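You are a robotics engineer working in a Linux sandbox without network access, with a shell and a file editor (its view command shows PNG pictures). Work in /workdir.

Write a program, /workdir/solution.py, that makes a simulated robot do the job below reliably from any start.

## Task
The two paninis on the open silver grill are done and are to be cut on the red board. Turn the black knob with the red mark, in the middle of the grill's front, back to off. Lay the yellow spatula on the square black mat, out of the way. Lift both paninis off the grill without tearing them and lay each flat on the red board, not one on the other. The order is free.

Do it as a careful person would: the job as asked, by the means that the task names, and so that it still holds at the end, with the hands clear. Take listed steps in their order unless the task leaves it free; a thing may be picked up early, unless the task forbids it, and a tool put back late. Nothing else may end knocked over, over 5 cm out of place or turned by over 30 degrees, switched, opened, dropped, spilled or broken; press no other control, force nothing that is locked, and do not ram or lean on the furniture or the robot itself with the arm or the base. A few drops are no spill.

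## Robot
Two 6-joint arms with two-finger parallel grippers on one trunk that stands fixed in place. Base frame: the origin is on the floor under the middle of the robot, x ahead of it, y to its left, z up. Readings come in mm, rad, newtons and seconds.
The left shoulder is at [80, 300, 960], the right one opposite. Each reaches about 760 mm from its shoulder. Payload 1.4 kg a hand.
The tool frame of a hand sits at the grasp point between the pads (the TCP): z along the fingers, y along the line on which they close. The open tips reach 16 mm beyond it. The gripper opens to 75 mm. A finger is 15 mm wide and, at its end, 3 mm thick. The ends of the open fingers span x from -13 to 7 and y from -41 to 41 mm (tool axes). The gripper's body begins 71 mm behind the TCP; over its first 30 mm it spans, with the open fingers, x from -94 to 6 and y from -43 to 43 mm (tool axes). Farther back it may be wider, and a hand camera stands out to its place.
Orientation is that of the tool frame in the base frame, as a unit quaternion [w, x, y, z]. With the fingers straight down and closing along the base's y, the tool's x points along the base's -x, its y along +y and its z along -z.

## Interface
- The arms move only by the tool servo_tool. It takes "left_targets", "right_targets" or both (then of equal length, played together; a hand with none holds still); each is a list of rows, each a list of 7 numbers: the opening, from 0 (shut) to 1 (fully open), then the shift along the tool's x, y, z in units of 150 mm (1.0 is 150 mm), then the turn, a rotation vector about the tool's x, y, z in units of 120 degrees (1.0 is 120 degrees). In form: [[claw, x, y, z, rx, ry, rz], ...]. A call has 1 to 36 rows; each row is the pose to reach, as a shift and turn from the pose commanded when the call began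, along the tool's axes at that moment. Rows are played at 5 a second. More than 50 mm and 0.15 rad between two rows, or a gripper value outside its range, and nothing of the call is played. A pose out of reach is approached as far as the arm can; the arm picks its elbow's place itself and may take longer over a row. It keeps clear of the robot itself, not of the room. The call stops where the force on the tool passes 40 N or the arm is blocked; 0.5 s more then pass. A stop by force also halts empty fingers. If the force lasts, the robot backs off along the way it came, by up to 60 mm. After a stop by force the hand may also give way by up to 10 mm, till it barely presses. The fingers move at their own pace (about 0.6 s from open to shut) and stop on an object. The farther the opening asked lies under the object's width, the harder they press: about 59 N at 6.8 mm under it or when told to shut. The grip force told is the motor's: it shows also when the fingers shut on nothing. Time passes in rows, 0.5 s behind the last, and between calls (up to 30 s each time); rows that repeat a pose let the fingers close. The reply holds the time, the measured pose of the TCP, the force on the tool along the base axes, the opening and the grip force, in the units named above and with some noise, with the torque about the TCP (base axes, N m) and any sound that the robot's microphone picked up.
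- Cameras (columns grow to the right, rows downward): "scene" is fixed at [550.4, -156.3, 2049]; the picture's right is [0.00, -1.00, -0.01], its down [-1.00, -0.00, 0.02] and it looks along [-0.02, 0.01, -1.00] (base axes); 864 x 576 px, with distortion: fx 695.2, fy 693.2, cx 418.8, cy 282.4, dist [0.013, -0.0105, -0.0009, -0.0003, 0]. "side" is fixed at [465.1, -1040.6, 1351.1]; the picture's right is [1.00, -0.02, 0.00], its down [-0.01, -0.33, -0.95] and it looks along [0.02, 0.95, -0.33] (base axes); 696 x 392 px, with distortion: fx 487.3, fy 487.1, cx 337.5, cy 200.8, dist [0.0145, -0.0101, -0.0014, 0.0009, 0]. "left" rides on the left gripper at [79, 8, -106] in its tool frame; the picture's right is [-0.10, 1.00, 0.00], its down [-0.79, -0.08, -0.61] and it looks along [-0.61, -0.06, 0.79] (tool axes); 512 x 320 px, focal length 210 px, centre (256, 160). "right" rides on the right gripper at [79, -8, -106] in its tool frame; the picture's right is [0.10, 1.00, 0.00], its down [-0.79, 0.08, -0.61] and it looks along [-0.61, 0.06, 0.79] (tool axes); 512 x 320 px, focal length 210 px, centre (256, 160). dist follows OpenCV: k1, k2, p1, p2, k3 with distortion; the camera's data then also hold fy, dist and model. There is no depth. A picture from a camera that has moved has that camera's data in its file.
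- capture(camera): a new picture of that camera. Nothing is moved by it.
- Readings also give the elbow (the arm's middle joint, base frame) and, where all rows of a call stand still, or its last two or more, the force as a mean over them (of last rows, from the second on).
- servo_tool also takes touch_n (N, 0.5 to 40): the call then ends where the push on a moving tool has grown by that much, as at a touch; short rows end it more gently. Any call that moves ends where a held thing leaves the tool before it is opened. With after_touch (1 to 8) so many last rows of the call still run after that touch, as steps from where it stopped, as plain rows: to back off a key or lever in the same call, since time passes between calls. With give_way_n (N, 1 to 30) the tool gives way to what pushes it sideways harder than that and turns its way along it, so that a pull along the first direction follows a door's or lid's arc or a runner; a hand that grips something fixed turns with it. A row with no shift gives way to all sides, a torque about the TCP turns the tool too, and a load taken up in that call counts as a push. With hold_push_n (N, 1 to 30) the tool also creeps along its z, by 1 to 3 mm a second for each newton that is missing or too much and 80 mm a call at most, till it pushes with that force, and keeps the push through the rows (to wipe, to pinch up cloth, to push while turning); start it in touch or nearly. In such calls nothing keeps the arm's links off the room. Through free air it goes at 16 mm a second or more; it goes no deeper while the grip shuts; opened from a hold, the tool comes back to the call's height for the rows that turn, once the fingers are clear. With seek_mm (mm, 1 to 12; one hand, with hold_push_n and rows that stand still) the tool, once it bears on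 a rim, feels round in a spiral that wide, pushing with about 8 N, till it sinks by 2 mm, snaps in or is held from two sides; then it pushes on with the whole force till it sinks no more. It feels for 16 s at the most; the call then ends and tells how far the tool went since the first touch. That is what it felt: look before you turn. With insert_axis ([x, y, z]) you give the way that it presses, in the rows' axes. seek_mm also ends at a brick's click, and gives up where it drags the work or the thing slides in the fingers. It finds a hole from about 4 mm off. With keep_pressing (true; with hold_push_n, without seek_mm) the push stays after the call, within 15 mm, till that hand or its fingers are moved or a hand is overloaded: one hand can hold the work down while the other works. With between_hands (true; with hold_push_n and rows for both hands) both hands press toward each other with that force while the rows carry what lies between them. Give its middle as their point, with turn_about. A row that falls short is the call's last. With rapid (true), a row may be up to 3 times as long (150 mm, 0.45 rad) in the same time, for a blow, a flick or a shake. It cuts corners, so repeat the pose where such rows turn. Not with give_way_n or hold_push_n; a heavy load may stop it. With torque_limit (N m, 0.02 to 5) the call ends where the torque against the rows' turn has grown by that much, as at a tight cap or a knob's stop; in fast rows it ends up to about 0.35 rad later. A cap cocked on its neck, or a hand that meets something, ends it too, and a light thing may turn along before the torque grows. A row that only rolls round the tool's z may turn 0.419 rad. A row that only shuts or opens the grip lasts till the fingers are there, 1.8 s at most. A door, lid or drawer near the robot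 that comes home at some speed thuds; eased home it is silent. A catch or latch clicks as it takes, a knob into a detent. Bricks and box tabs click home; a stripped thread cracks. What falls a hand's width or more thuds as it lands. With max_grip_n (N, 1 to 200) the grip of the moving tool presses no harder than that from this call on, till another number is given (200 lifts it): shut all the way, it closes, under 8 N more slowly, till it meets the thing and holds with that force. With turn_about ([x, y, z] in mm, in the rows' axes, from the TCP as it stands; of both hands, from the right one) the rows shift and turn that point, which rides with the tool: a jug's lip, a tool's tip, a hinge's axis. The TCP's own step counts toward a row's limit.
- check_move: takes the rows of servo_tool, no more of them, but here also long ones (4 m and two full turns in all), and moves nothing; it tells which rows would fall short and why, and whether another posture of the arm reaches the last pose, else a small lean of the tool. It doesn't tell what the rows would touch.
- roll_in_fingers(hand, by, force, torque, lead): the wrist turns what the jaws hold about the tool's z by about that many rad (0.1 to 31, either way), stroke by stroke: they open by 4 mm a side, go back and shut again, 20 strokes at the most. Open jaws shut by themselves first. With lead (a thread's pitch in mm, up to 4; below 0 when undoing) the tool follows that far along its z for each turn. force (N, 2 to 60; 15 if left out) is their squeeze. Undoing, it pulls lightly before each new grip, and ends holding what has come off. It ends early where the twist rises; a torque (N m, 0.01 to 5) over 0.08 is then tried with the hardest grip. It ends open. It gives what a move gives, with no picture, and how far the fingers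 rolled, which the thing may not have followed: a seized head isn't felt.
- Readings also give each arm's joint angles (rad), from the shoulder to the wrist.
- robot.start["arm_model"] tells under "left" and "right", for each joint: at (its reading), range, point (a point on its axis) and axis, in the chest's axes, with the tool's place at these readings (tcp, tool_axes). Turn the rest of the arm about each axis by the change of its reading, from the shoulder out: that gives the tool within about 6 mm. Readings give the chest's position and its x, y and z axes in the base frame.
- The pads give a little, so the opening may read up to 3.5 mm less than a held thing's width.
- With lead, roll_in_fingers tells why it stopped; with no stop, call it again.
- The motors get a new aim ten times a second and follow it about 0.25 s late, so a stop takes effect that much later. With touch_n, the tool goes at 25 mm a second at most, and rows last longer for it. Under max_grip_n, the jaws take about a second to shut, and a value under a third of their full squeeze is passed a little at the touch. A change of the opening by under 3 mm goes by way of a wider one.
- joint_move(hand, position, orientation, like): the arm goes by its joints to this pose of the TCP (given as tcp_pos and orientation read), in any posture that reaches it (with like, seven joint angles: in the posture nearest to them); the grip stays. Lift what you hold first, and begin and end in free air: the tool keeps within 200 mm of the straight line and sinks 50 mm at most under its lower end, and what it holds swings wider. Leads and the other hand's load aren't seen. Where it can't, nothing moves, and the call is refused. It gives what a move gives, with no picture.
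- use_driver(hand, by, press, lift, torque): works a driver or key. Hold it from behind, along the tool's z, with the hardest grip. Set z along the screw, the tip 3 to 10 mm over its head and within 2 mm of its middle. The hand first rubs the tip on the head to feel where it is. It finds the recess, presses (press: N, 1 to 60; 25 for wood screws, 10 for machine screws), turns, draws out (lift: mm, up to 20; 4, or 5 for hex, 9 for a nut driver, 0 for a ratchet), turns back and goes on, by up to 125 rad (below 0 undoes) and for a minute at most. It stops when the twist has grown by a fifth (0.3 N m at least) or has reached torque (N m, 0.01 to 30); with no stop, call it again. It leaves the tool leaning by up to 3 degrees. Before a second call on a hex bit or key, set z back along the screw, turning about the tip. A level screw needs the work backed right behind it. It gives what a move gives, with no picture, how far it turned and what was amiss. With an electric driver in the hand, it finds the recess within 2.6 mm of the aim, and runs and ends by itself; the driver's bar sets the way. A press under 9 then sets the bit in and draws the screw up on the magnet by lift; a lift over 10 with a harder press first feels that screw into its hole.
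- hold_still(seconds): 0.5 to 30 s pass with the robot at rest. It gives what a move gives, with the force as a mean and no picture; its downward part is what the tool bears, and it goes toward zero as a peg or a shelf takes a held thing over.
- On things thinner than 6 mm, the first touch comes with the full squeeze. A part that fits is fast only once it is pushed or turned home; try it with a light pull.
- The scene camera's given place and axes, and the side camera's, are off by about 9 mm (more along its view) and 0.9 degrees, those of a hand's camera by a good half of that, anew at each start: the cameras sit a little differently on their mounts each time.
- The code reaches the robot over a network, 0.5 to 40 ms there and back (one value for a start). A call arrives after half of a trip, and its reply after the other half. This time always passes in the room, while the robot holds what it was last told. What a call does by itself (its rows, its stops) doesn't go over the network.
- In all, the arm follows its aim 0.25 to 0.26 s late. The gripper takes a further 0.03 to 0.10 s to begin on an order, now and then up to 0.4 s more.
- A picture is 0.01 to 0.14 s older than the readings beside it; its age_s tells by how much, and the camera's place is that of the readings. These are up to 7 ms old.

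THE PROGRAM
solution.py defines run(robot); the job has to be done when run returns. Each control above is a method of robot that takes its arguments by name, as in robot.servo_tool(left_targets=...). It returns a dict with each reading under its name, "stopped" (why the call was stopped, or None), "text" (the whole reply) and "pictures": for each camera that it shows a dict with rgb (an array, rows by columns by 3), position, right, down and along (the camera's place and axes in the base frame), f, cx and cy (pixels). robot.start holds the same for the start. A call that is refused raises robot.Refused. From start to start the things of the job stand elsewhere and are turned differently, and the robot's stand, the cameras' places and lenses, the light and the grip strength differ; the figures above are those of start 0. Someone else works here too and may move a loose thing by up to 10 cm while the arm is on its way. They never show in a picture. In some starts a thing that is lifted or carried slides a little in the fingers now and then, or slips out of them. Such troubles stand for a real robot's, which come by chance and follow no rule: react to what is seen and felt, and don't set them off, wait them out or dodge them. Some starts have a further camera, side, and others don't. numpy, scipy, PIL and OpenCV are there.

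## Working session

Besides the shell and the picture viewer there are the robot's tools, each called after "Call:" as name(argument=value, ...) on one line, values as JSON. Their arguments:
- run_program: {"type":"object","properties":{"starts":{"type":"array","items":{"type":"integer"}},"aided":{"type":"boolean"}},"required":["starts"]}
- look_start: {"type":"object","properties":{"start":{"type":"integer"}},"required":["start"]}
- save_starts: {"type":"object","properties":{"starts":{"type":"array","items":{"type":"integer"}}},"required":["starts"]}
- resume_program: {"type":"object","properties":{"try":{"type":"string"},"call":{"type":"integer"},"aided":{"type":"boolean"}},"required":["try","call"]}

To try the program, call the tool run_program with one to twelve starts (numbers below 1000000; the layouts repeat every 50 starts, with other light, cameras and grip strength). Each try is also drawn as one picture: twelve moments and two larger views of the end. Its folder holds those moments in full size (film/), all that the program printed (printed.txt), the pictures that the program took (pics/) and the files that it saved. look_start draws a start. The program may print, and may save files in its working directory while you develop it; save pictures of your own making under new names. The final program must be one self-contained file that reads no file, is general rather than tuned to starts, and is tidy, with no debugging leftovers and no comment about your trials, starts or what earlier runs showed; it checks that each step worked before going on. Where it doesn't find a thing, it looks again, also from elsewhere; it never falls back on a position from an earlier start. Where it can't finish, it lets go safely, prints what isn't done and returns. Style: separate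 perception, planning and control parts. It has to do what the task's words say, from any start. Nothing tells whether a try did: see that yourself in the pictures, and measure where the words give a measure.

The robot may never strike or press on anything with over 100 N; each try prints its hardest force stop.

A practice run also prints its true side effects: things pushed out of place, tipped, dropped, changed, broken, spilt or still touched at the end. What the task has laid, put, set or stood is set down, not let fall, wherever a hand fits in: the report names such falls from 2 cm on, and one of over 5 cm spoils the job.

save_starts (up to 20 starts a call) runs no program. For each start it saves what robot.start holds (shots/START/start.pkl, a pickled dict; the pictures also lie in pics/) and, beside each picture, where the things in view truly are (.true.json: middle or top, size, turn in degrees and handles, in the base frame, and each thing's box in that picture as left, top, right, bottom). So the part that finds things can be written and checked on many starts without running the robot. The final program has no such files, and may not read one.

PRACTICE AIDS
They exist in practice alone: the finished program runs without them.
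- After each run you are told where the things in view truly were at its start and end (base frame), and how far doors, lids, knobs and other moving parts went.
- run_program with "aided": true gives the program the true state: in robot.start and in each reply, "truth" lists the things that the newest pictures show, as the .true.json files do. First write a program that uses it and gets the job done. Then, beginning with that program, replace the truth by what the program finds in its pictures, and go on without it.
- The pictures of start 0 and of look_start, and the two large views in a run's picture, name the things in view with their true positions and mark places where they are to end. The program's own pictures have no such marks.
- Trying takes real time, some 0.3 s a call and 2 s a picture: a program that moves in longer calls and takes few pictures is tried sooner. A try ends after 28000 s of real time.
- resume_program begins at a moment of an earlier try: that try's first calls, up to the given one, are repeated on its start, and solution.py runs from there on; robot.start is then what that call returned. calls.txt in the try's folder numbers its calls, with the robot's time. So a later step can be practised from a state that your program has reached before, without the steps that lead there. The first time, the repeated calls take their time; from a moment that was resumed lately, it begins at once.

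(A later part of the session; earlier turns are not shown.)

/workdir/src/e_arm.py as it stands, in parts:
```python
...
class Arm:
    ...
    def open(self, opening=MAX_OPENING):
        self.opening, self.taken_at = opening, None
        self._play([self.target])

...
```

```bash
cd /workdir; cat src/f_job.py; cat dev/build.sh dev/debug.py
```

```text
# ======================================================================================
# Control: the job
# ======================================================================================

def need(found, complaint):
    if found is None:
        raise Trouble(complaint)
    return found


class Job:
    ATTEMPTS = {"knob": 4, "spatula": 10, "paninis": 9}

    def __init__(self, robot):
        self.robot = robot
        self.arms = {hand: Arm(robot, hand) for hand in ("right", "left")}
        self.reach = {hand: arm.kinematics for hand, arm in self.arms.items()}
        self.advance = overhead_advance(overhead_view(robot.start["pictures"]["scene"]))
        self.drift = np.zeros(3)        # the overhead camera's error, as measured at the knob
        self.scene = read_scene(Scene(), self.overhead(robot.start))
        self.knob = None
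        self.face_up = True             # the spatula, as a hand last saw it

    def work(self):
        steps = {"knob": self.switch_off, "spatula": self.move_spatula, "paninis": self.serve_panini}
        attempts = Counter()
        if not self.scene.complete:
            self.survey()
        while todo := [name for name in self.left_to_do() if attempts[name] < self.ATTEMPTS[name]]:
            attempts[todo[0]] += 1
            try:
                steps[todo[0]]()
            except Trouble as trouble:
                print(f"{todo[0]}: {trouble}")
                self.let_go()
            self.survey()
        for complaint in self.left_to_do().values():
            print(f"Not done: {complaint}.")

    def left_to_do(self):
        scene, todo = self.scene, {}
        if not (self.knob and self.knob.off):
            todo["knob"] = "the knob is not at off"
        if not (scene.spatula and scene.mat and spatula_margin(scene.spatula, scene.mat) > -12):
            todo["spatula"] = "the spatula is not on the mat"
        if not scene.board or len(scene.paninis) < 2 or unserved(scene):
            todo["paninis"] = "the paninis are not both on the board"
        return todo

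    # Looking and keeping safe ----------------------------------------------------------

    def overhead(self, reply=None):
        reply = reply or self.robot.capture(camera="scene")
        view = overhead_view(reply["pictures"]["scene"], self.advance)
        view.pose = view.pose.shifted(self.drift)
        return view

    def second_looks(self):
        """The counter from overhead once more, then from each raised hand."""
        yield self.overhead()
        for hand, lookout in LOOKOUTS:
            with suppress(Trouble):
                self.arms[hand].travel(lookout, self.scene.obstacles)
                yield self.arms[hand].look()
            self.park()

    def survey(self):
        """Map the counter anew, with the hands out of the way."""
        self.park()
        scene = read_scene(Scene(), self.overhead())
        scene = replace(scene, plate=scene.plate or self.scene.plate)
        looks = self.second_looks()
        while not scene.complete and (view := next(looks, None)):
            scene = read_scene(scene, view)
        self.scene = scene
        self.park()
        if DEBUG: self.tell()

    def park(self):
        for arm in self.arms.values():
            for _ in range(3):
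                if arm.target.gap(arm.home)[0] < 30:
                    arm.anchor()
                    break
                try:
                    arm.travel(arm.home, self.scene.obstacles)
                except Trouble:
                    arm.withdraw()

    def let_go(self):
        """After a failed step: put back what is still held, open the hands and draw them away."""
        for arm in self.arms.values():
            if arm.taken_at and arm.width > 8:
                with suppress(Trouble):
                    if arm.target.gap(arm.taken_at)[0] > 60:
                        z = max(arm.taken_at.p[2] + PANINI_LIFT, arm.target.p[2])
                        arm.move(arm.target.at_height(z), arm.taken_at.at_height(z))
                    arm.move(arm.taken_at, speed=SLOW)
            if arm.target.gap(arm.home)[0] > 30:
                with suppress(Trouble):
                    arm.open(KNOB_OPENING if arm.width < 13 else MAX_OPENING)
                arm.withdraw()
            arm.opening = MAX_OPENING

    # The knob --------------------------------------------------------------------------

    def find_knob(self, arm):
        """Look at the grill's front, from other places too if need be."""
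        guess = self.knob.pose if self.knob else knob_pose(need(self.scene.plate, "the grill is not in sight"))
        for shift in ([0, 0, 0], [-40, 20, 10], [-40, -20, 10]):
            arm.travel(knob_view(guess).shifted(shift), self.scene.obstacles)
            knob = measure_knob(arm.look(), guess, (0,) if self.knob else (-30, -15, 0, 15, 30))
            if knob and (knob.lit or self.knob):
                if not self.knob:
                    self.drift = (knob.pose.p - guess.p) * [1, 1, 0]
                self.knob = knob
                return knob
        raise Trouble("the knob with the red mark is not in sight")

    def switch_off(self):
        arm = self.arms["right"]
        knob = self.find_knob(arm)
        if knob.off:
            return
        arm.opening = 50.0
        arm.travel(knob_grasp(knob.pose, knob.angle, 25), [COUNTER])
        arm.settle(2.5)
        knob = need(measure_knob(arm.look(), knob.pose), "the knob is not between the fingers")
        standoff = self.grip_bar(arm, knob)
        arm.follow([knob_grasp(knob.pose, angle, standoff) for angle in np.linspace(knob.angle, -2.0, 20)])
        arm.relax()
        arm.target = arm.target.shifted(-5 * knob.pose.R[:, 0])
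        arm.open(KNOB_OPENING)
        arm.move(arm.target.shifted(-25 * knob.pose.R[:, 0]))
        arm.opening = MAX_OPENING
        if not self.find_knob(arm).off:
            raise Trouble(f"the knob stands at {self.knob.angle:.0f} degrees")

    @staticmethod
    def grip_bar(arm, knob):
        """The fingers' gap tells whether they hold the bar, sit on its broad foot or have missed it."""
        arm.opening, standoff = KNOB_OPENING, 0.0
        arm.move(knob_grasp(knob.pose, knob.angle, 18), speed=SLOW)
        for _ in range(3):
            arm.move(knob_grasp(knob.pose, knob.angle, standoff), speed=SLOW)
            arm.settle(2.5, rounds=2)
            if DEBUG: arm.look()
            width = arm.shut(KNOB_GRIP)
            if 4 < width < 13:
                return standoff
            arm.open(KNOB_OPENING)
            standoff += 5 if width > 4 else -5
        raise Trouble("the fingers missed the knob's bar")

    # Carrying --------------------------------------------------------------------------

    def carry(self, arm, load, choose_place, lift):
        """Bring the load over its place; choose anew if the board or the mat has been moved."""
        for _ in range(3):
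            place = need(choose_place(self.scene), "there is no place to lay it")
            arm.travel(place.shifted(lift * UP), self.scene.obstacles, load)
            before = self.scene
            self.scene = follow_surfaces(before, self.overhead())
            if self.scene is before:
                arm.settle(4, rounds=2)
                return place
        raise Trouble("its place keeps moving")

    # The spatula -----------------------------------------------------------------------

    def move_spatula(self):
        spatula = need(self.scene.spatula, "the spatula is not in sight")
        need(self.scene.mat, "the mat is not in sight")
        transfer = need(plan_spatula(self.scene, self.reach, self.face_up), "no hand can take it to the mat")
        arm, hold, expected = self.arms[transfer.hand], transfer.hold, self.face_up
        arm.travel(spatula_view(spatula @ hold), self.scene.obstacles)
        seen, self.face_up = need(measure_spatula(arm.look(), spatula), "it is not where it was")
        if expected and not self.face_up:
            raise Trouble("it has rolled over and needs another hold")
        self.grip_neck(arm, seen @ hold)
        hold = hold.at_height(arm.pose.p[2] - spatula.p[2])
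        arm.lift(arm.target.shifted(SPATULA_LIFT * UP))
        self.scene = replace(self.scene, spatula=None)
        place = self.carry(arm, spatula_load(hold), lambda scene: spatula_place(scene, arm.kinematics, transfer, hold), 35)
        arm.move(place.shifted(-8 * UP), speed=SLOW)
        arm.open(SPATULA_OPENING)
        arm.move(place.shifted(45 * UP))
        arm.opening = MAX_OPENING
        self.scene = replace(self.scene, spatula=place @ hold.inverse())

    @staticmethod
    def grip_neck(arm, grasp):
        """Fingers that close on nothing were too high."""
        arm.opening = SPATULA_OPENING
        arm.move(grasp.advanced(-35))
        arm.settle(3, rounds=2)
        for deeper in (0, 6):
            arm.move(grasp.advanced(deeper), speed=SLOW)
            arm.settle(4, rounds=2)
            if DEBUG: arm.look()
            if 6 < arm.shut(SPATULA_GRIP) < 34:
                return
            arm.open(SPATULA_OPENING)
        raise Trouble("the fingers missed its neck")

    # The paninis -----------------------------------------------------------------------

    def serve_panini(self):
        need(self.scene.board, "the board is not in sight")
        panini, pinch = need(plan_panini(self.scene, self.reach), "none can be taken to a free place")
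        if DEBUG: print("PINCH", pinch, panini.pose.p, panini.pose.yaw)
        arm = self.arms[pinch.hand]
        self.pinch_panini(arm, panini, pinch)
        height = arm.pose.p[2] - pinch.tool(panini.pose, 0).p[2]
        arm.lift(lifted(arm.target))
        if DEBUG: arm.look()
        self.scene = self.scene.without(panini)
        place = self.carry(arm, pinch.load, lambda scene: plan_serving(scene, arm.kinematics, panini, pinch), PANINI_LIFT)
        if DEBUG: arm.look()
        place = place.shifted(height * UP)
        arm.move(place.shifted(-9 * UP), speed=SLOW)
        if DEBUG: arm.look()
        arm.open()
        arm.move(*retreat(place))

    def pinch_panini(self, arm, panini, pinch):
        """Slide the open fingers along its sides until it fills them, and squeeze it lightly.

        If they close far, they have only its very end and must go farther on.
        """
        arm.travel(pinch.view(panini.pose), self.scene.obstacles)
        lying = need(measure_panini(arm.look(), panini, pinch.end), "it is not where it was")
        arm.move(pinch.tool(lying, 84))
        arm.settle(2.5, rounds=2)
        if DEBUG: arm.look()
        arm.move(pinch.tool(lying, 70), speed=SLOW)
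        arm.settle(2, rounds=2)
        short = PINCH_PUSH
        for retry, least_width in enumerate((56, 54, 52, 48)):
            grasp = pinch.tool(lying, short).shifted(-1.5 * retry * UP)
            arm.move(arm.kinematics.drawn_in(grasp, 3), speed=SLOW)
            arm.settle(3, rounds=1)
            if DEBUG: arm.look()
            width = arm.shut(PANINI_TOUCH)
            if least_width < width < 72 and arm.shut(PANINI_GRIP) > 38:
                return
            arm.open()
            short -= np.clip(0.8 * (63 - width), 6, 22)
        raise Trouble("the fingers found no good hold on it")


def run(robot):
    Job(robot).work()
#!/bin/bash
# build.sh dev [extra.py] | final
cd /workdir
if [ "$1" = dev ]; then cat src/[a-z]_*.py $2 dev/debug.py > solution.py
else cat src/[a-z]_*.py | python3 -c "
import sys
out=[];skip=None
for l in sys.stdin:
    ind=len(l)-len(l.lstrip())
    if skip is not None and l.strip() and ind>skip: continue
    skip=None
    if l.lstrip().startswith('if DEBUG'): skip=ind; continue
    out.append(l)
sys.stdout.write(''.join(out))" > solution.py; fi
python3 -m py_compile solution.py && wc -l solution.py


# ---- development only ----
import pickle, traceback
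DEBUG = True
np.set_printoptions(precision=1, suppress=True, linewidth=200)
_seen = set()
def _truth(r):
    global _seen
    out = []
    for t in r.get('truth', []):
        if t['name'] == 'function dial': out.append(f"K{t['now']}")
        if t['name'] == 'panini': out.append('P' + ','.join(str(int(v)) for v in t['centre']))
        if t['name'] in ('table mat', 'plastic board') and 'centre' in t: out.append(t['name'][-3].upper() + ','.join(str(int(v)) for v in t['centre']))
        if 'spatula' in t['name']: out.append('S' + ','.join(str(int(v)) for v in t['centre']) + f"/{t.get('yaw')}/{t.get('tilt')}")
    new = [o for o in out if o not in _seen]; _seen = set(out)
    return ' '.join(new)
def _report(s, n):
    r, h = s.reply, s.hand
    import inspect
    who = [f.function for f in inspect.stack()[2:5]]
    e = s.pose.p - s.target.p
    extra = [x for x in r['text'].split('\n') if not x.startswith(('left_', 'right_', 'time', 'chest', 'stopped')) and 'joints allow' not in x]
    print(f"{r['time']:.1f} {h[0]} {who[1] if who[0]=='follow' else who[0]} n{n} p{s.pose.p.round().astype(int)} e{e} {s.pose.gap(s.target)[1]:.1f}d F{np.round(r[h+'_force']).astype(int)} M{np.round(np.array(r[h+'_moment'])*100).astype(int)} w{s.width} g{r[h+'_grasp_force']} {_truth(r)} {r['stopped'] or ''} {' | '.join(extra)}")
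Arm.report = _report
def _tell(j):
    s = j.scene; f = lambda p: p and f"{p.p.round().astype(int)}{p.yaw:.0f}"
    print("SCENE", "G", f(s.plate), "B", f(s.board), "M", f(s.mat), "S", f(s.spatula), s.spatula and s.mat and round(spatula_margin(s.spatula, s.mat)), [(f(p.pose), s.board and round(panini_margin(p, s))) for p in s.paninis])
Job.tell = _tell
class Recorder:
    def __init__(s, robot): s._r = robot; s._last = robot.start; s._n = 0
    def __getattr__(s, k): return getattr(s._r, k)
    def servo_tool(s, **kw):
        s._last = s._r.servo_tool(**kw); return s._last
    def capture(s, **kw):
        r = s._r.capture(**kw); s._n += 1
        pickle.dump({**r, 'reading': s._last}, open(f"c{s._n:02d}_{kw['camera']}.pkl", 'wb')); print(f"   pic c{s._n:02d}_{kw['camera']}")
        return r
_run = run
def run(robot):
    pickle.dump(robot.start, open('start.pkl', 'wb'))
    try: _run(Recorder(robot))
    except Exception: print(traceback.format_exc())
    print(' ' * 3000, end='END')
```

```bash
cd /workdir; ls runs | tail -14; cat dev/f.sh; cat dev/s.py; grep -n "stopped" runs/025_start71*/printed.txt | cut -c1-400
```

```text
024_start61
024_start75
025_start103
025_start108
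025_start119
025_start121
025_start125
025_start19
025_start21
025_start25
025_start30
025_start39
025_start69
025_start71
#!/bin/bash
# f.sh run t0 t1 [width]
grep -v 'hover' /workdir/runs/$1/printed.txt | sed -E 's/ +/ /g; s/stops so far.*//' | awk -v a="$2" -v b="$3" '{t=$1+0; if(t>0) on=(t>=a&&t<=b)} on' | cut -c1-${4:-170}
import sys,glob,re
# short digest of the logs of a run
for f in sorted(glob.glob(f'/workdir/runs/{sys.argv[1]}/printed.txt'),key=lambda f:int(f.split('start')[-1].split('/')[0])):
    L=open(f).read().split('\n'); out=[]
    for l in L:
        if re.match(r'(knob|spatula|paninis|Not done|Traceback|\w*Error)',l): out.append('!!'+l[:48])
        elif ' shut ' in l: out.append('w'+re.search(r' w([\d.]+)',l).group(1))
        elif 'knob share' in l and 'angle' in l: out.append('k'+re.search(r'angle (\S+)',l).group(1))
        elif 'spatula share' in l: out.append('S'+l.split()[2])
        elif 'panini share' in l: out.append('P'+l.split()[2]+'/'+re.search(r'farther (\S+)',l).group(1))
        elif 'out of reach' in l: out.append('OOR@'+l.split()[0])
        elif ' n0 ' in l: out.append('anchor')
    sc=[l for l in L if l.startswith('SCENE')]
    print(f.split('/')[-2],' '.join(out),'||',re.sub(r'\s+',' ',sc[-1][sc[-1].index(' S '):]) if sc else '')
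33:40.6 r shut n2 p[ 556 -189  950] e[-2.1 -2.8 11.7] 0.9d F[ 1 -1  1] M[-3  5 -4] w42.9 g0.0  stopped in row 1 (right hand): the force on the tool passed its limit at 40 N (the readings are from after the stop); the commanded pose is now the measured one stops so far: 1, the hardest at 40 N
54:75.0 l move n7 p[420  77 981] e[-0.1  0.7 -3.6] 1.0d F[ 0  0 -1] M[ 2 -4  0] w0.0 g40.1 S420,96,930/-113.0/2 stopped in row 7 (left hand): the held thing left the tool; the commanded pose is now the measured one stops so far: 1, the hardest at 40 N
55:spatula: stopped in row 7 (left hand): the held thing left the tool; the commanded pose is now the measured one
```

```bash
cd /workdir; dev/f.sh 025_start71 20 100 220
```

```text
20.5 r relax n1 p[ 494 -522 974] e[0. 0.3 0.2] 0.2d F[-1 0 0] M[ -6 -11 0] w8.1 g38.9 K-1.0 
21.3 r open n1 p[ 492 -523 973] e[ 3.2 -0.8 -1.9] 0.1d F[ 4 -2 -1] M[-6 -3 -5] w26.0 g0.1 
22.2 r move n2 p[ 468 -524 980] e[ 3.7 -1.4 0.2] 0.3d F[ 5 -4 0] M[-4 -3 -6] w26.0 g0.0 
23.6 r travel n4 p[ 437 -524 980] e[-0.9 0.6 2.2] 0.6d F[-5 4 -3] M[ 0 -9 1] w74.8 g0.0 
 pic c04_right
 knob share 0.92 [ 518.6 -520.6 965.3] [ 516.4 -520.8 965.8] casing 0.0 angle -4.0 lit False
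25.5 r travel n6 p[ 272 -500 1056] e[ 2.4 0.4 -3.9] 1.0d F[ 1 1 -3] M[-2 -5 1] w74.8 g0.0 
27.5 l travel n7 p[ 268 497 1057] e[-1.6 -2.8 -2.7] 1.5d F[2 0 0] M[-3 8 5] w75.0 g0.1 
 pic c05_scene
SCENE G [ 640 -524 1004]1 B [ 542 -190 921]1 M [472 151 916]84 S [ 543 -191 916]91 -337 [('[ 617 -598 1004]-55', -346), ('[ 618 -463 1004]-34', -197)]
33.7 r travel n21 p[ 528 -228 1004] e[-2.8 -3. 1.5] 0.6d F[-1 0 0] M[-4 9 0] w74.8 g0.0 
 pic c06_right
 spatula share 90/61/63/46 [13.5 16.3 -2.3]
35.8 r move n3 p[ 548 -206 970] e[ 0.1 -2.5 3.3] 0.8d F[6 0 3] M[2 7 4] w47.8 g0.1 
36.6 r settle n1 p[ 546 -205 965] e[-1.4 -1. -2.1] 0.6d F[-6 -1 -2] M[ 1 -2 1] w47.8 g0.1 
38.3 r move n6 p[ 556 -188 950] e[-2. -2.6 11.3] 0.2d F[-2 -3 5] M[ 0 16 9] w47.8 g0.7 
39.0 r settle n1 p[ 556 -188 949] e[-1.6 -2.6 10.6] 0.7d F[ 3 -2 12] M[-11 40 17] w47.8 g0.0 
39.8 r settle n1 p[ 556 -188 949] e[-1.5 -2.4 10.2] 0.7d F[ 2 -4 13] M[-11 51 11] w47.8 g0.4 
 pic c07_right
40.6 r shut n2 p[ 556 -189 950] e[-2.1 -2.8 11.7] 0.9d F[ 1 -1 1] M[-3 5 -4] w42.9 g0.0 stopped in row 1 (right hand): the force on the tool passed its limit at 40 N (the readings are from after the stop); the commanded 
42.5 r shut n2 p[ 556 -189 950] e[0. 0. 0.] 0.2d F[-1 -1 0] M[ 3 5 -3] w17.8 g27.2 S554,-182,936/-90.0/1 
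44.5 r move n7 p[ 554 -190 993] e[-1.7 -0.9 -2.2] 0.2d F[-10 -1 -5] M[ 3 -12 1] w17.7 g27.8 S553,-182,979/-90.0/1 
48.5 r travel n17 p[414 79 982] e[-0.5 -1.1 -0.3] 0.4d F[6 6 3] M[-7 9 11] w17.7 g27.2 S422,81,968/-121.0/2 
 pic c08_scene
50.8 r move n7 p[417 83 944] e[1.7 3.2 4.3] 1.0d F[4 5 3] M[-13 20 4] w17.7 g27.5 S425,86,930/-120.0/3 
52.1 r open n1 p[420 82 947] e[5.3 2. 7.5] 1.5d F[0 0 0] M[ 3 -7 -2] w47.6 g0.0 S424,86,930/-120.0/2 M482,166,913 
53.3 r move n3 p[416 78 987] e[ 1.2 -1.7 -5.4] 0.7d F[ 1 0 -1] M[ 3 -12 -2] w47.7 g0.0 M482,167,913 
58.2 r travel n22 p[ 275 -502 1056] e[ 5.3 -2.1 -3.9] 0.3d F[ 2 -1 2] M[-4 -3 -6] w74.8 g0.0 
59.0 r park n0 p[ 272 -501 1057] e[ 1.6 -1.2 -2.9] 0.5d F[2 0 0] M[-4 -3 7] w74.8 g0.1 
 pic c09_scene
SCENE G [ 640 -524 1004]1 B [ 542 -190 921]1 M [471 152 916]84 S [410 68 913]61 -82 [('[ 617 -598 1004]-55', -346), ('[ 618 -463 1004]-34', -197)]
66.0 l travel n25 p[ 400 78 1005] e[-2.8 1.8 -0.7] 1.6d F[-5 4 -4] M[ 0 -1 3] w75.0 g0.0 
 pic c10_left
 spatula share 96/90/70/29 [13.8 15.5 1.3]
67.3 l move n3 p[414 87 976] e[-4. -1.3 3.5] 0.8d F[-2 0 2] M[6 6 7] w48.0 g0.0 
68.3 l settle n1 p[418 87 972] e[ 0. -1.9 -0.9] 0.5d F[-5 0 0] M[ 8 -6 6] w48.0 g0.2 
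70.0 l move n6 p[422 77 940] e[ 2.4 0.6 -0.1] 0.6d F[ 3 -1 5] M[11 7 -3] w48.0 g0.1 M482,166,913 
 pic c11_left
72.2 l shut n2 p[422 77 938] e[ 2. 0. -1.7] 0.5d F[ 1 -1 2] M[7 0 0] w18.9 g25.4 S425,86,930/-120.0/2 
75.0 l move n7 p[420 77 981] e[-0.1 0.7 -3.6] 1.0d F[ 0 0 -1] M[ 2 -4 0] w0.0 g40.1 S420,96,930/-113.0/2 stopped in row 7 (left hand): the held thing left the tool; the commanded pose is now the measured one 
spatula: stopped in row 7 (left hand): the held thing left the tool; the commanded pose is now the measured one
75.9 l open n1 p[420 77 981] e[-0.1 -0.1 0. ] 0.0d F[2 0 1] M[1 1 4] w26.0 g0.0 
77.0 l move n3 p[ 416 88 1031] e[-2.2 -1. -2.6] 0.4d F[-5 1 -4] M[-2 -1 4] w26.0 g0.0 
82.6 l travel n25 p[ 272 500 1059] e[ 2.1 -0.2 -0.9] 0.6d F[ 0 -1 -1] M[ 5 -3 5] w74.9 g0.1 
83.3 l park n0 p[ 272 500 1059] e[ 2. -0.2 -0.9] 0.5d F[0 1 0] M[ 0 -5 1] w74.9 g0.1 
 pic c12_scene
SCENE G [ 640 -524 1004]1 B [ 542 -190 921]1 M [471 152 916]84 S [410 83 913]67 -72 [('[ 617 -598 1004]-55', -346), ('[ 618 -463 1004]-34', -197)]
90.2 l travel n24 p[ 403 94 1008] e[0.2 3.1 2.3] 0.7d F[-1 0 1] M[9 2 2] w74.9 g0.1 
 pic c13_left
 spatula share 99/78/75/53 [10.2 11. 1.6]
91.4 l move n2 p[413 98 978] e[-0.5 0. 5.4] 0.6d F[-3 1 1] M[7 1 0] w54.9 g0.0 
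92.6 l settle n1 p[414 99 973] e[ 0.1 1.1 -0.1] 0.2d F[-1 0 2] M[5 5 0] w47.6 g0.1 
94.3 l move n6 p[419 88 940] e[ 1.3 1.2 -0.4] 0.3d F[0 1 2] M[ 5 5 -9] w47.6 g0.0 
 pic c14_left
96.5 l shut n2 p[418 87 938] e[ 0.9 0.7 -2.2] 0.2d F[-1 2 0] M[-4 -4 -5] w18.6 g24.8 
98.5 l move n7 p[417 89 977] e[-1. 2.2 -7.8] 1.0d F[-4 2 -4] M[-5 -9 -6] w18.6 g25.4 S417,97,969/-113.0/2 
```

```bash
cd /workdir; for r in $(ls runs | cut -d_ -f1 | uniq); do echo -n "$r:$(ls -d runs/${r}_* | wc -l) "; done; echo; grep -l "left the tool" runs/*/printed.txt | while read f; do echo "$(echo $f | cut -d/ -f2) $(grep -m3 'left the tool' $f | grep -v '^[a-z]' | cut -c1-75 | tr '\n' ';')"; done
```

```text
003:1 004:1 005:1 006:1 007:2 008:4 009:6 010:8 011:12 012:1 013:1 014:1 015:6 016:10 017:6 018:2 019:2 020:12 023:8 024:3 025:12 
007_start0 14.0 r shut n5 p[ 494 -532  970] e[-4.8 -2.6  2.6] 1.2d F[-1 -2  1] M[11  4;<run_path>.Trouble: stopped in row 1 (right hand): the held thing left the ;
008_start25 45.4 r travel n23 p[421  96 977] e[  9.2 -10.8   4. ] 1.4d F[2 2 1] M[ 1  0;
010_start10 127.3 r travel n27 p[ 518 -246 1049] e[ 78.5 -85.8  58.8] 5.0d F[-8 -3 -5] ;
011_start14 97.4 r travel n17 p[ 592 -242 1023] e[  22.9 -101.2   29.1] 3.0d F[-7 -4 -3;
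011_start16 96.6 r travel n17 p[ 585 -220 1013] e[ 23.3 -75.7  18.7] 2.9d F[10  2  4] M;
011_start19 122.8 r travel n21 p[ 557 -259 1060] e[ 112.5 -113.9   66.6] 5.0d F[6 2 4] ;
011_start21 44.0 r travel n11 p[504 -45 986] e[ 18.4 -34.6   2. ] 6.0d F[0 0 1] M[ 3 -3;93.5 l travel n11 p[494 120 971] e[  1.4 -26.1  -4.7] 2.0d F[-3  2 -2] M[ 2;
011_start23 66.2 l shut n2 p[457  32 961] e[ 5.9 -1.6 17.5] 3.2d F[-1  0  0] M[-1 -1 -2;
011_start24 125.7 r travel n26 p[ 520 -237 1033] e[ 72.1 -73.   40.4] 5.7d F[4 3 2] M[-;
015_start19 109.9 r travel n18 p[ 565 -154 1001] e[ 2.  -7.   9.2] 0.7d F[-8 -5 -6] M[1;
016_start26 159.5 r travel n26 p[ 511 -250 1058] e[ 76.3 -78.6  66.5] 4.8d F[-1 -2 -2] ;
016_start31 152.7 r travel n19 p[557 -84 999] e[-1.  -1.   7.9] 0.8d F[6 5 4] M[-6 13  ;
016_start34 160.6 r travel n23 p[ 600 -243 1042] e[  27.4 -119.5   50.7] 3.3d F[5 2 2] ;177.2 r shut n2 p[ 559 -544 1005] e[-7.6 -9.4 -1.6] 2.6d F[-4  2  0] M[-4 -;
020_start19 42.3 r move n7 p[ 555 -190  999] e[ 0.3 -1.1 -1.9] 0.4d F[6 2 3] M[-4  3 -1;
020_start25 44.0 r travel n27 p[ 554 -240 1063] e[ 117.9 -352.1   77.2] 46.6d F[2 0 2] ;
023_start52 71.8 r travel n7 p[479 -13 973] e[ 1.3 -1.  -6.4] 1.2d F[0 1 0] M[-3 -2  2];
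025_start71 75.0 l move n7 p[420  77 981] e[-0.1  0.7 -3.6] 1.0d F[ 0  0 -1] M[ 2 -4  0;
```

```bash
cd /workdir; python3 - <<'E'
import glob,re
for f in sorted(glob.glob('runs/02[05]_*/printed.txt')):
    L=[l for l in open(f) if re.match(r'\d',l) or 'spatula share' in l]
    out=[]
    for i,l in enumerate(L):
        if 'spatula share' in l:
            dz=l.split('[')[-1].strip(' ]\n').split()[-1]
            seq=[]
            for m in L[i+1:i+10]:
                if ' shut ' in m: break
                e=re.search(r' e\[([^\]]*)\]',m); F=re.search(r' F\[([^\]]*)\]',m)
                if e: seq.append(f"{m.split()[2][0]}{float(e.group(1).split()[2]):.0f}/{F.group(1).split()[2]}")
            out.append(f"dz{dz} "+' '.join(seq))
    print(f.split('/')[1],' | '.join(out))
E
```

```text
020_start14 dz2.4 m6/3 s-1/-2 m1/0 | dz1.6 m6/3 s-1/3 m-1/2
020_start16 dz1.1 m8/2 s-5/1 s-1/2 m4/3 s0/0 | dz0.5 m7/3 s-3/-1 m4/1 s5/7 s4/5
020_start19 dz2.0 m3/-4 s1/0 m3/1 | dz1.8 m3/-4 s4/2 s-4/1 m-2/0 | dz1.5 m2/3 s-3/2 s-3/0 m6/2 s-0/2
020_start25 dz2.3 m3/-2 s1/2 m2/1 s2/0 | dz12.1 m2/-3 m3/1 s1/-1 | dz11.4 m4/-3 s1/2 m1/0 s0/2 | dz3.4 m5/1 s-0/0 m-4/0 s-0/-2 | dz3.3 m8/1 s-4/1 s-4/0 m-3/-1 s0/-1 | dz3.5 m6/0 s0/4 m-5/-1 s-3/-1 | dz3.4 m7/2 s0/2 m-5/-1 s0/0 | dz3.4 m7/3 s-1/0 m-4/0 s-0/-3
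020_start30 dz-0.9 m4/4 s0/1 m3/0 s2/3 s2/0 | dz0.5 m3/3 s2/0 m-1/-2 s-0/-1
020_start31 dz-0.4 m-0/-4 s2/-4 m7/2 s3/4 | dz0.1 m8/3 s0/2 m-1/0
020_start33 dz-0.3 m3/2 s-2/-5 m3/2 s-2/4 s-2/-2 | dz-0.9 m6/2 s-1/2 m4/2 s4/4 s4/7
020_start34 dz5.1 m5/3 s-3/1 m3/2 | dz1.9 m6/1 s-1/2 m1/1
020_start35 dz-2.4 m5/0 s-3/2 s-3/-1 m5/2 s2/2 | dz0.5 m4/2 s-0/2 m6/4 s6/2 s6/3
020_start36 dz0.4 m3/2 s2/-2 m5/1 s2/2 | dz0.8 m6/1 s-2/0 m-4/-2 s-1/0
020_start37 dz-0.8 m3/-1 s1/2 m4/2 | dz0.5 m5/1 s-2/0 m-4/-1 s1/-2
020_start38 dz1.2 m2/3 m7/1 s1/3 | dz3.3 m-4/-1 s-1/2 m9/0 s-2/-1
025_start103 dz2.1 m8/2 s-1/3 m4/3 s4/3 | dz-8.3 m7/3 s-2/0 m-2/0
025_start108 dz0.8 m4/2 s-1/-2 m4/3 s0/5 | dz8.9 m0/-2 m2/-2 s1/-2
025_start119 dz12.2 m1/-4 s-0/0 m5/-2 s-1/4 | dz-8.4 m0/3 m1/-2
025_start121 dz6.8 m2/0 m5/0 s1/2 | dz-4.6 m5/-1 s-0/2 m1/2
025_start125 dz7.1 m4/0 s1/2 m4/3 s4/4
025_start19 dz14.6 m1/-4 s0/-4 m5/0 s-1/2 | dz-5. m-0/0 m6/2 s-0/2
025_start21 dz8.2 m9/0 s-4/-3 s-3/-1 m2/-1 | dz-5.9 m6/3 s-1/0 m3/2
025_start25 dz7.9 m6/1 s-3/-1 s-3/-1 m3/1 s3/2
025_start30 dz1.8 m4/2 s-1/3 m3/2 s2/-1 s2/3 | dz-14. m8/3 s-4/-1 s-3/-3 m3/1 s-7/2 s-6/-1
025_start39 dz10.1 m1/1 m6/-2 s2/5 | dz-8.3 m6/1 s-2/2 m1/3
025_start69 dz13.6 m2/0 s1/0 m6/3 s-1/0 | dz-7.9 m8/3 s-2/2 m-1/-1
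025_start71 dz-2.3 m3/3 s-2/-2 m11/5 s11/12 s10/13 | dz1.3 m4/2 s-1/0 m-0/5 | dz1.6 m5/1 s-0/2 m-0/2
```

```bash
cd /workdir; grep -n -A16 "def measure_spatula" /tmp/src_020/c_hand.py; grep -n -A8 "def find_spatula" /tmp/src_020/b_see.py; grep -n -A24 "def move_spatula" /tmp/src_020/f_job.py; grep -n "SPATULA_" /tmp/src_020/a_head.py
```

```text
125:def measure_spatula(view, guess):
126-    pose, share = search_contour(view, view.yellow, traced(SPATULA_OUTLINE), guess,
127-                                 (12, 12, 7, 3, 3, 4), (-15, 0, 15))
128-    if DEBUG: print(f"   spatula share {share:.2f} {pose.p - guess.p} {pose.yaw - guess.yaw:.1f}")
129-    level = Pose.flat(0, 0, 0, pose.yaw)
130-    return level.shifted(pose.apply(SPATULA_NECK) - level.apply(SPATULA_NECK)) if share > 0.55 else None
131-
132-
133-def measure_panini(view, guess, end):
134-    """Where it lies, true above all at that end; or None.
135-
136-    Its picture tells the bearing well, but the range only roughly.
137-    """
138-    solid = np.vstack([guess.outline + UP * z for z in (1.0, PANINI_THICKNESS - 1.0)])
139-    pose, share = search_contour(view, view.bread, silhouette(solid), guess.pose,
140-                                 (8, 8, 6, 2, 2, 3), (-12, 0, 12))
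141-    shift, sight = pose.apply(end) - guess.pose.apply(end), unit(pose.apply(end) - view.pose.p)
225:def find_spatula(view, support):
226-    """support(points) gives the height of what lies under those points."""
227-    pose = find_flat(view, view.yellow, SPATULA_OUTLINE, MAT_Z, 360, 12)
228-    return pose and pose.at_height(support(pose.apply(SPATULA_FEET)).mean())
229-
230-
231-def find_paninis(view, support):
232-    grid = Grid(view, PLATE_Z, 1.5)
233-    faces = (cv2.GaussianBlur(grid.warp(view.crumb), (0, 0), 1.0) > 0.5).astype(np.uint8)
172:    def move_spatula(self):
173-        spatula = need(self.scene.spatula, "the spatula is not in sight")
174-        need(self.scene.mat, "the mat is not in sight")
175-        transfer = need(plan_spatula(self.scene, self.reach), "no hand can take it to the mat")
176-        arm, hold = self.arms[transfer.hand], transfer.hold
177-        arm.travel(spatula_view(spatula @ hold), self.scene.obstacles)
178-        seen = need(measure_spatula(arm.look(), spatula), "it is not where it was")
179-        grasp = seen @ hold
180-        arm.opening = SPATULA_OPENING
181-        arm.move(grasp.advanced(-35))
182-        arm.settle(3, rounds=2)
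183-        arm.move(grasp, speed=SLOW)
184-        arm.settle(4, rounds=2)
185-        if DEBUG: arm.look()
186-        if not 12 < arm.shut(SPATULA_GRIP) < 32:
187-            raise Trouble("the fingers missed its neck")
188-        hold = hold.at_height(arm.pose.p[2] - spatula.p[2])
189-        arm.lift(arm.target.shifted(SPATULA_LIFT * UP))
190-        self.scene = replace(self.scene, spatula=None)
191-        place = self.carry(arm, spatula_load(hold), lambda scene: spatula_place(scene, arm.kinematics, transfer, hold), 35)
192-        arm.move(place.shifted(-10 * UP), speed=SLOW)
193-        arm.open(SPATULA_OPENING)
194-        arm.move(place.shifted(45 * UP))
195-        arm.opening = MAX_OPENING
196-        self.scene = replace(self.scene, spatula=place @ hold.inverse())
37:SPATULA_PROFILE = np.array([
42:SPATULA_PARTS = (((-45, 0, 35), (220, 28)), ((105, 0, 12), (100, 74)))
43:SPATULA_FEET = np.array([[85.0, 0, 0], [-135.0, 0, 0]])
44:SPATULA_NECK = np.array([-10.0, 0, 27.0])
59:SPATULA_LIFT, PANINI_LIFT = 45.0, 50.0
60:KNOB_OPENING, SPATULA_OPENING = 26.0, 48.0
61:KNOB_GRIP, SPATULA_GRIP = 20.0, 30.0        # N
162:SPATULA_OUTLINE = resample(np.vstack([SPATULA_PROFILE, SPATULA_PROFILE[::-1] * [1, -1, 1]]), 140)
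```

```bash
cd /workdir; for r in 020_start19 025_start19 020_start30 025_start30; do echo $r; grep -E "SCENE|spatula share| shut .* w1[5-9]" runs/$r/printed.txt | sed -E 's/ +/ /g' | cut -c1-150 | head -8; done
```

```text
020_start19
SCENE G [ 634 -530 1004]-0 B [ 540 -188 921]-0 M [532 186 916]2 S [ 541 -189 916]90 -384 [('[ 608 -598 1004]-55', -348), ('[ 610 -460 1004]-39', -199)
 spatula share 0.94 [14.9 12.9 14.8] 2.0
40.2 r shut n2 p[ 556 -188 957] e[0.7 1. 1.6] 1.0d F[0 0 2] M[ 3 11 3] w18.9 g26.0 S555,-182,936/-90.0/1 
SCENE G [ 634 -530 1004]-0 B [ 540 -188 921]-0 M [532 185 916]2 S [ 554 -192 916]91 -388 [('[ 608 -598 1004]-55', -348), ('[ 610 -461 1004]-39', -199)
 spatula share 0.95 [14.9 13.8 15.2] 1.8
61.8 r shut n2 p[ 569 -190 951] e[ 0.7 -0. -4.8] 0.8d F[-6 -2 0] M[8 0 6] w17.8 g31.6 S566,-184,936/-89.0/1 
SCENE G [ 634 -530 1004]-0 B [ 540 -188 921]-0 M [531 186 916]2 S [448 7 918]97 -184 [('[ 608 -598 1004]-55', -347), ('[ 610 -461 1004]-39', -199)]
 spatula share 0.83 [ 5.2 3.4 -7.1] 1.5
025_start19
SCENE G [ 634 -530 1004]-0 B [ 540 -188 921]-0 M [531 186 916]2 S [ 541 -189 916]90 -384 [('[ 608 -597 1004]-55', -348), ('[ 610 -461 1004]-39', -199)
 spatula share 94/57/64/40 [13.2 12.9 14.6]
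41.9 r shut n2 p[ 556 -187 953] e[ 1.3 0.9 -3.1] 0.3d F[-8 -2 0] M[ 3 -8 -1] w17.8 g30.9 S554,-182,936/-90.0/1 
SCENE G [ 634 -530 1004]-0 B [ 540 -188 921]-0 M [531 186 916]2 S [448 -22 918]77 -208 [('[ 608 -598 1004]-55', -348), ('[ 610 -461 1004]-38', -199)]
 spatula share 86/76/58/60 [ 4.9 5.9 -5. ]
68.9 l shut n2 p[453 -24 934] e[ 1.5 -0.1 -4.6] 0.3d F[2 0 1] M[ 1 1 -1] w19.2 g26.2 S454,-12,934/-102.0/1 
SCENE G [ 634 -528 1004]-0 B [ 540 -188 921]-0 M [531 185 916]2 S [531 169 916]137 18 [('[ 608 -598 1004]-55', -348), ('[ 610 -461 1004]-39', -199)]
SCENE G [ 634 -531 1004]-0 B [ 540 -188 921]-0 M [531 185 916]2 S [533 166 916]137 14 [('[ 608 -597 1004]-55', -348), ('[ 605 -185 921]-28', 69)]
020_start30
SCENE G [ 639 -522 1004]-0 B [ 543 -187 921]0 M [462 162 916]75 S [ 543 -189 916]90 -323 [('[ 611 -596 1004]-55', -344), ('[ 614 -461 1004]-36', -199)
 spatula share 0.94 [8.3 5. 1.8] -0.9
41.2 r shut n2 p[ 553 -198 942] e[ 1.9 -2.3 -1.2] 0.1d F[-6 -2 0] M[ 2 -4 2] w17.6 g28.8 S550,-183,936/-91.0/1 
SCENE G [ 639 -522 1004]-0 B [ 543 -187 921]0 M [461 162 916]75 S [448 -11 918]119 -134 [('[ 614 -461 1004]-36', -197), ('[ 611 -596 1004]-55', -344)]
 spatula share 0.94 [ 8.7 15.7 -12.9] 0.5
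70.7 l shut n2 p[464 -4 931] e[ 2.4 -0.9 0.5] 0.5d F[-2 2 0] M[ 3 4 -3] w19.2 g26.8 S451,4,935/-60.0/1 
SCENE G [ 639 -523 1004]-0 B [ 543 -187 921]0 M [462 162 916]75 S [460 144 916]119 18 [('[ 611 -596 1004]-55', -344), ('[ 614 -462 1004]-36', -199)]
SCENE G [ 639 -522 1004]-0 B [ 543 -187 921]0 M [462 162 916]75 S [460 144 916]119 18 [('[ 604 -174 921]-36', 69), ('[ 611 -596 1004]-55', -344)]
025_start30
SCENE G [ 639 -522 1004]-0 B [ 544 -187 921]0 M [462 162 916]75 S [ 544 -190 916]90 -323 [('[ 612 -596 1004]-55', -344), ('[ 614 -461 1004]-36', -199)
 spatula share 93/57/70/38 [7.7 5.8 1.8]
42.5 r shut n2 p[ 553 -197 942] e[ 1.6 -0.9 -1. ] 0.4d F[-3 1 1] M[-1 7 -6] w17.5 g29.3 S550,-183,936/-90.0/1 
SCENE G [ 639 -522 1004]-0 B [ 544 -187 921]0 M [462 162 916]75 S [413 -11 918]99 -171 [('[ 612 -596 1004]-55', -344), ('[ 614 -461 1004]-36', -197)]
 spatula share 94/76/32/42 [ 9. 7.8 -14. ]
72.5 l shut n2 p[424 -12 926] e[ 0.3 0.7 -3.9] 0.2d F[ 3 -1 0] M[ 2 2 -2] w19.2 g26.0 S417,-1,934/-80.0/1 
SCENE G [ 639 -522 1004]-0 B [ 544 -187 921]0 M [462 162 916]74 S [459 146 916]120 15 [('[ 612 -596 1004]-55', -344), ('[ 614 -462 1004]-36', -199)]
SCENE G [ 639 -523 1004]-0 B [ 544 -187 921]0 M [462 162 916]74 S [459 145 916]120 15 [('[ 612 -596 1004]-55', -344), ('[ 600 -175 921]-36', 71)]
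```

```bash
cd /workdir; python3 - <<'E'
import glob,re
for f in sorted(glob.glob('runs/02[05]_*/printed.txt')):
    L=[l for l in open(f) if re.match(r'\d',l)]
    out=[]
    for i,l in enumerate(L):
        if ' open ' in l and re.search(r' w4[78]\.',l):
            m=L[i-1]
            e=re.search(r' e\[([^\]]*)\]',m); F=re.search(r' F\[([^\]]*)\]',m)
            z=lambda s:(re.search(r' S\d+,-?\d+,(\d+)',s) or [0,'-'])[1]
            out.append(f"{m.split()[1]} e{float(e.group(1).split()[2]):.0f} F{F.group(1).split()[2]} z{z(m)}>{z(l)}")
    print(f.split('/')[1],' | '.join(out))
E
which black ruff flake8 pyflakes pylint; python3 -c "import pyflakes" ; python3 --version; awk 'length>100' solution.py | wc -l
```

```text
020_start14 r e8 F6 z932>931 | l e11 F7 z934>932
020_start16 r e11 F5 z935>934 | l e7 F1 z933>932
020_start19 r e8 F3 z935>934 | l e12 F5 z935>932
020_start25 
020_start30 r e8 F3 z934>- | l e12 F3 z935>932
020_start31 r e10 F4 z934>933 | l e7 F3 z933>932
020_start33 r e10 F4 z935>934 | l e9 F1 z935>932
020_start34 r e8 F2 z935>934 | l e10 F2 z933>932
020_start35 r e8 F3 z932>931 | l e9 F2 z933>932
020_start36 r e11 F4 z935>934 | l e9 F5 z933>932
020_start37 r e8 F4 z934>- | l e8 F4 z932>932
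020_start38 r e8 F5 z934>- | l e10 F4 z933>932
025_start103 r e9 F0 z937>934 | l e8 F2 z937>932
025_start108 r e7 F1 z932>931 | l e4 F2 z933>932
025_start119 r e7 F4 z934>934 | l e8 F2 z932>932
025_start121 r e5 F1 z936>934 | l e14 F2 z938>932
025_start125 r e8 F2 z934>932
025_start19 r e5 F1 z935>934 | l e10 F2 z936>932
025_start21 r e5 F0 z936>934 | l e10 F2 z935>932
025_start25 r e7 F1 z933>932
025_start30 r e6 F4 z934>- | l e11 F3 z937>932
025_start39 r e6 F4 z934>934 | l e21 F5 z940>932
025_start69 r e5 F2 z935>934 | l e15 F2 z940>932
025_start71 r e4 F3 z930>930 | l e8 F4 z932>932
Python 3.13.15
73which: no black in (/usr/local/sbin:/usr/local/bin:/usr/sbin:/usr/bin:/sbin:/bin)
which: no ruff in (/usr/local/sbin:/usr/local/bin:/usr/sbin:/usr/bin:/sbin:/bin)
which: no flake8 in (/usr/local/sbin:/usr/local/bin:/usr/sbin:/usr/bin:/sbin:/bin)
which: no pyflakes in (/usr/local/sbin:/usr/local/bin:/usr/sbin:/usr/bin:/sbin:/bin)
which: no pylint in (/usr/local/sbin:/usr/local/bin:/usr/sbin:/usr/bin:/sbin:/bin)
Traceback (most recent call last):
  File "<string>", line 1, in <module>
    import pyflakes
ModuleNotFoundError: No module named 'pyflakes'
```

```bash
cd /workdir; cp -r src /tmp/src_025; cat dev/ed.py; awk 'length>100 && !/if DEBUG/ {print FILENAME":"FNR": "length}' src/*.py | sed 's/src\///' | tr '\n' ' '
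```

```text
def sub(f,a,b):
    f='/workdir/src/'+f; s=open(f).read(); assert s.count(a)==1,(f,a,s.count(a)); open(f,'w').write(s.replace(a,b))
def between(f,a,b,new):
    f='/workdir/src/'+f; s=open(f).read(); assert s.count(a)==1,(f,a,s.count(a)); i=s.index(a); j=s.index(b,i) if b else len(s); open(f,'w').write(s[:i]+new+s[j:])
a_head.py:153: 101 b_see.py:14: 104 b_see.py:43: 105 b_see.py:104: 108 b_see.py:107: 103 b_see.py:152: 101 b_see.py:188: 106 b_see.py:221: 109 b_see.py:228: 108 b_see.py:239: 109 b_see.py:247: 107 c_hand.py:28: 106 c_hand.py:48: 103 c_hand.py:49: 103 c_hand.py:66: 109 c_hand.py:84: 104 c_hand.py:112: 113 c_hand.py:117: 101 c_hand.py:126: 109 c_hand.py:131: 105 c_hand.py:132: 105 c_hand.py:149: 107 d_plan.py:18: 102 d_plan.py:23: 101 d_plan.py:27: 108 d_plan.py:37: 106 d_plan.py:38: 110 d_plan.py:58: 103 d_plan.py:61: 102 d_plan.py:108: 101 d_plan.py:159: 102 d_plan.py:168: 109 d_plan.py:183: 108 d_plan.py:196: 117 d_plan.py:227: 109 d_plan.py:274: 103 d_plan.py:278: 110 d_plan.py:287: 116 d_plan.py:291: 107 d_plan.py:307: 115 d_plan.py:315: 113 d_plan.py:346: 106 d_plan.py:370: 102 d_plan.py:373: 105 d_plan.py:375: 102 d_plan.py:402: 101 d_plan.py:406: 104 d_plan.py:409: 113 d_plan.py:415: 110 d_plan.py:423: 108 e_arm.py:17: 108 e_arm.py:51: 106 e_arm.py:56: 110 e_arm.py:69: 107 e_arm.py:80: 103 e_arm.py:103: 110 e_arm.py:105: 110 f_job.py:27: 101 f_job.py:111: 111 f_job.py:132: 107 f_job.py:143: 104 f_job.py:176: 109 f_job.py:186: 123 f_job.py:212: 102 f_job.py:220: 122 
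```

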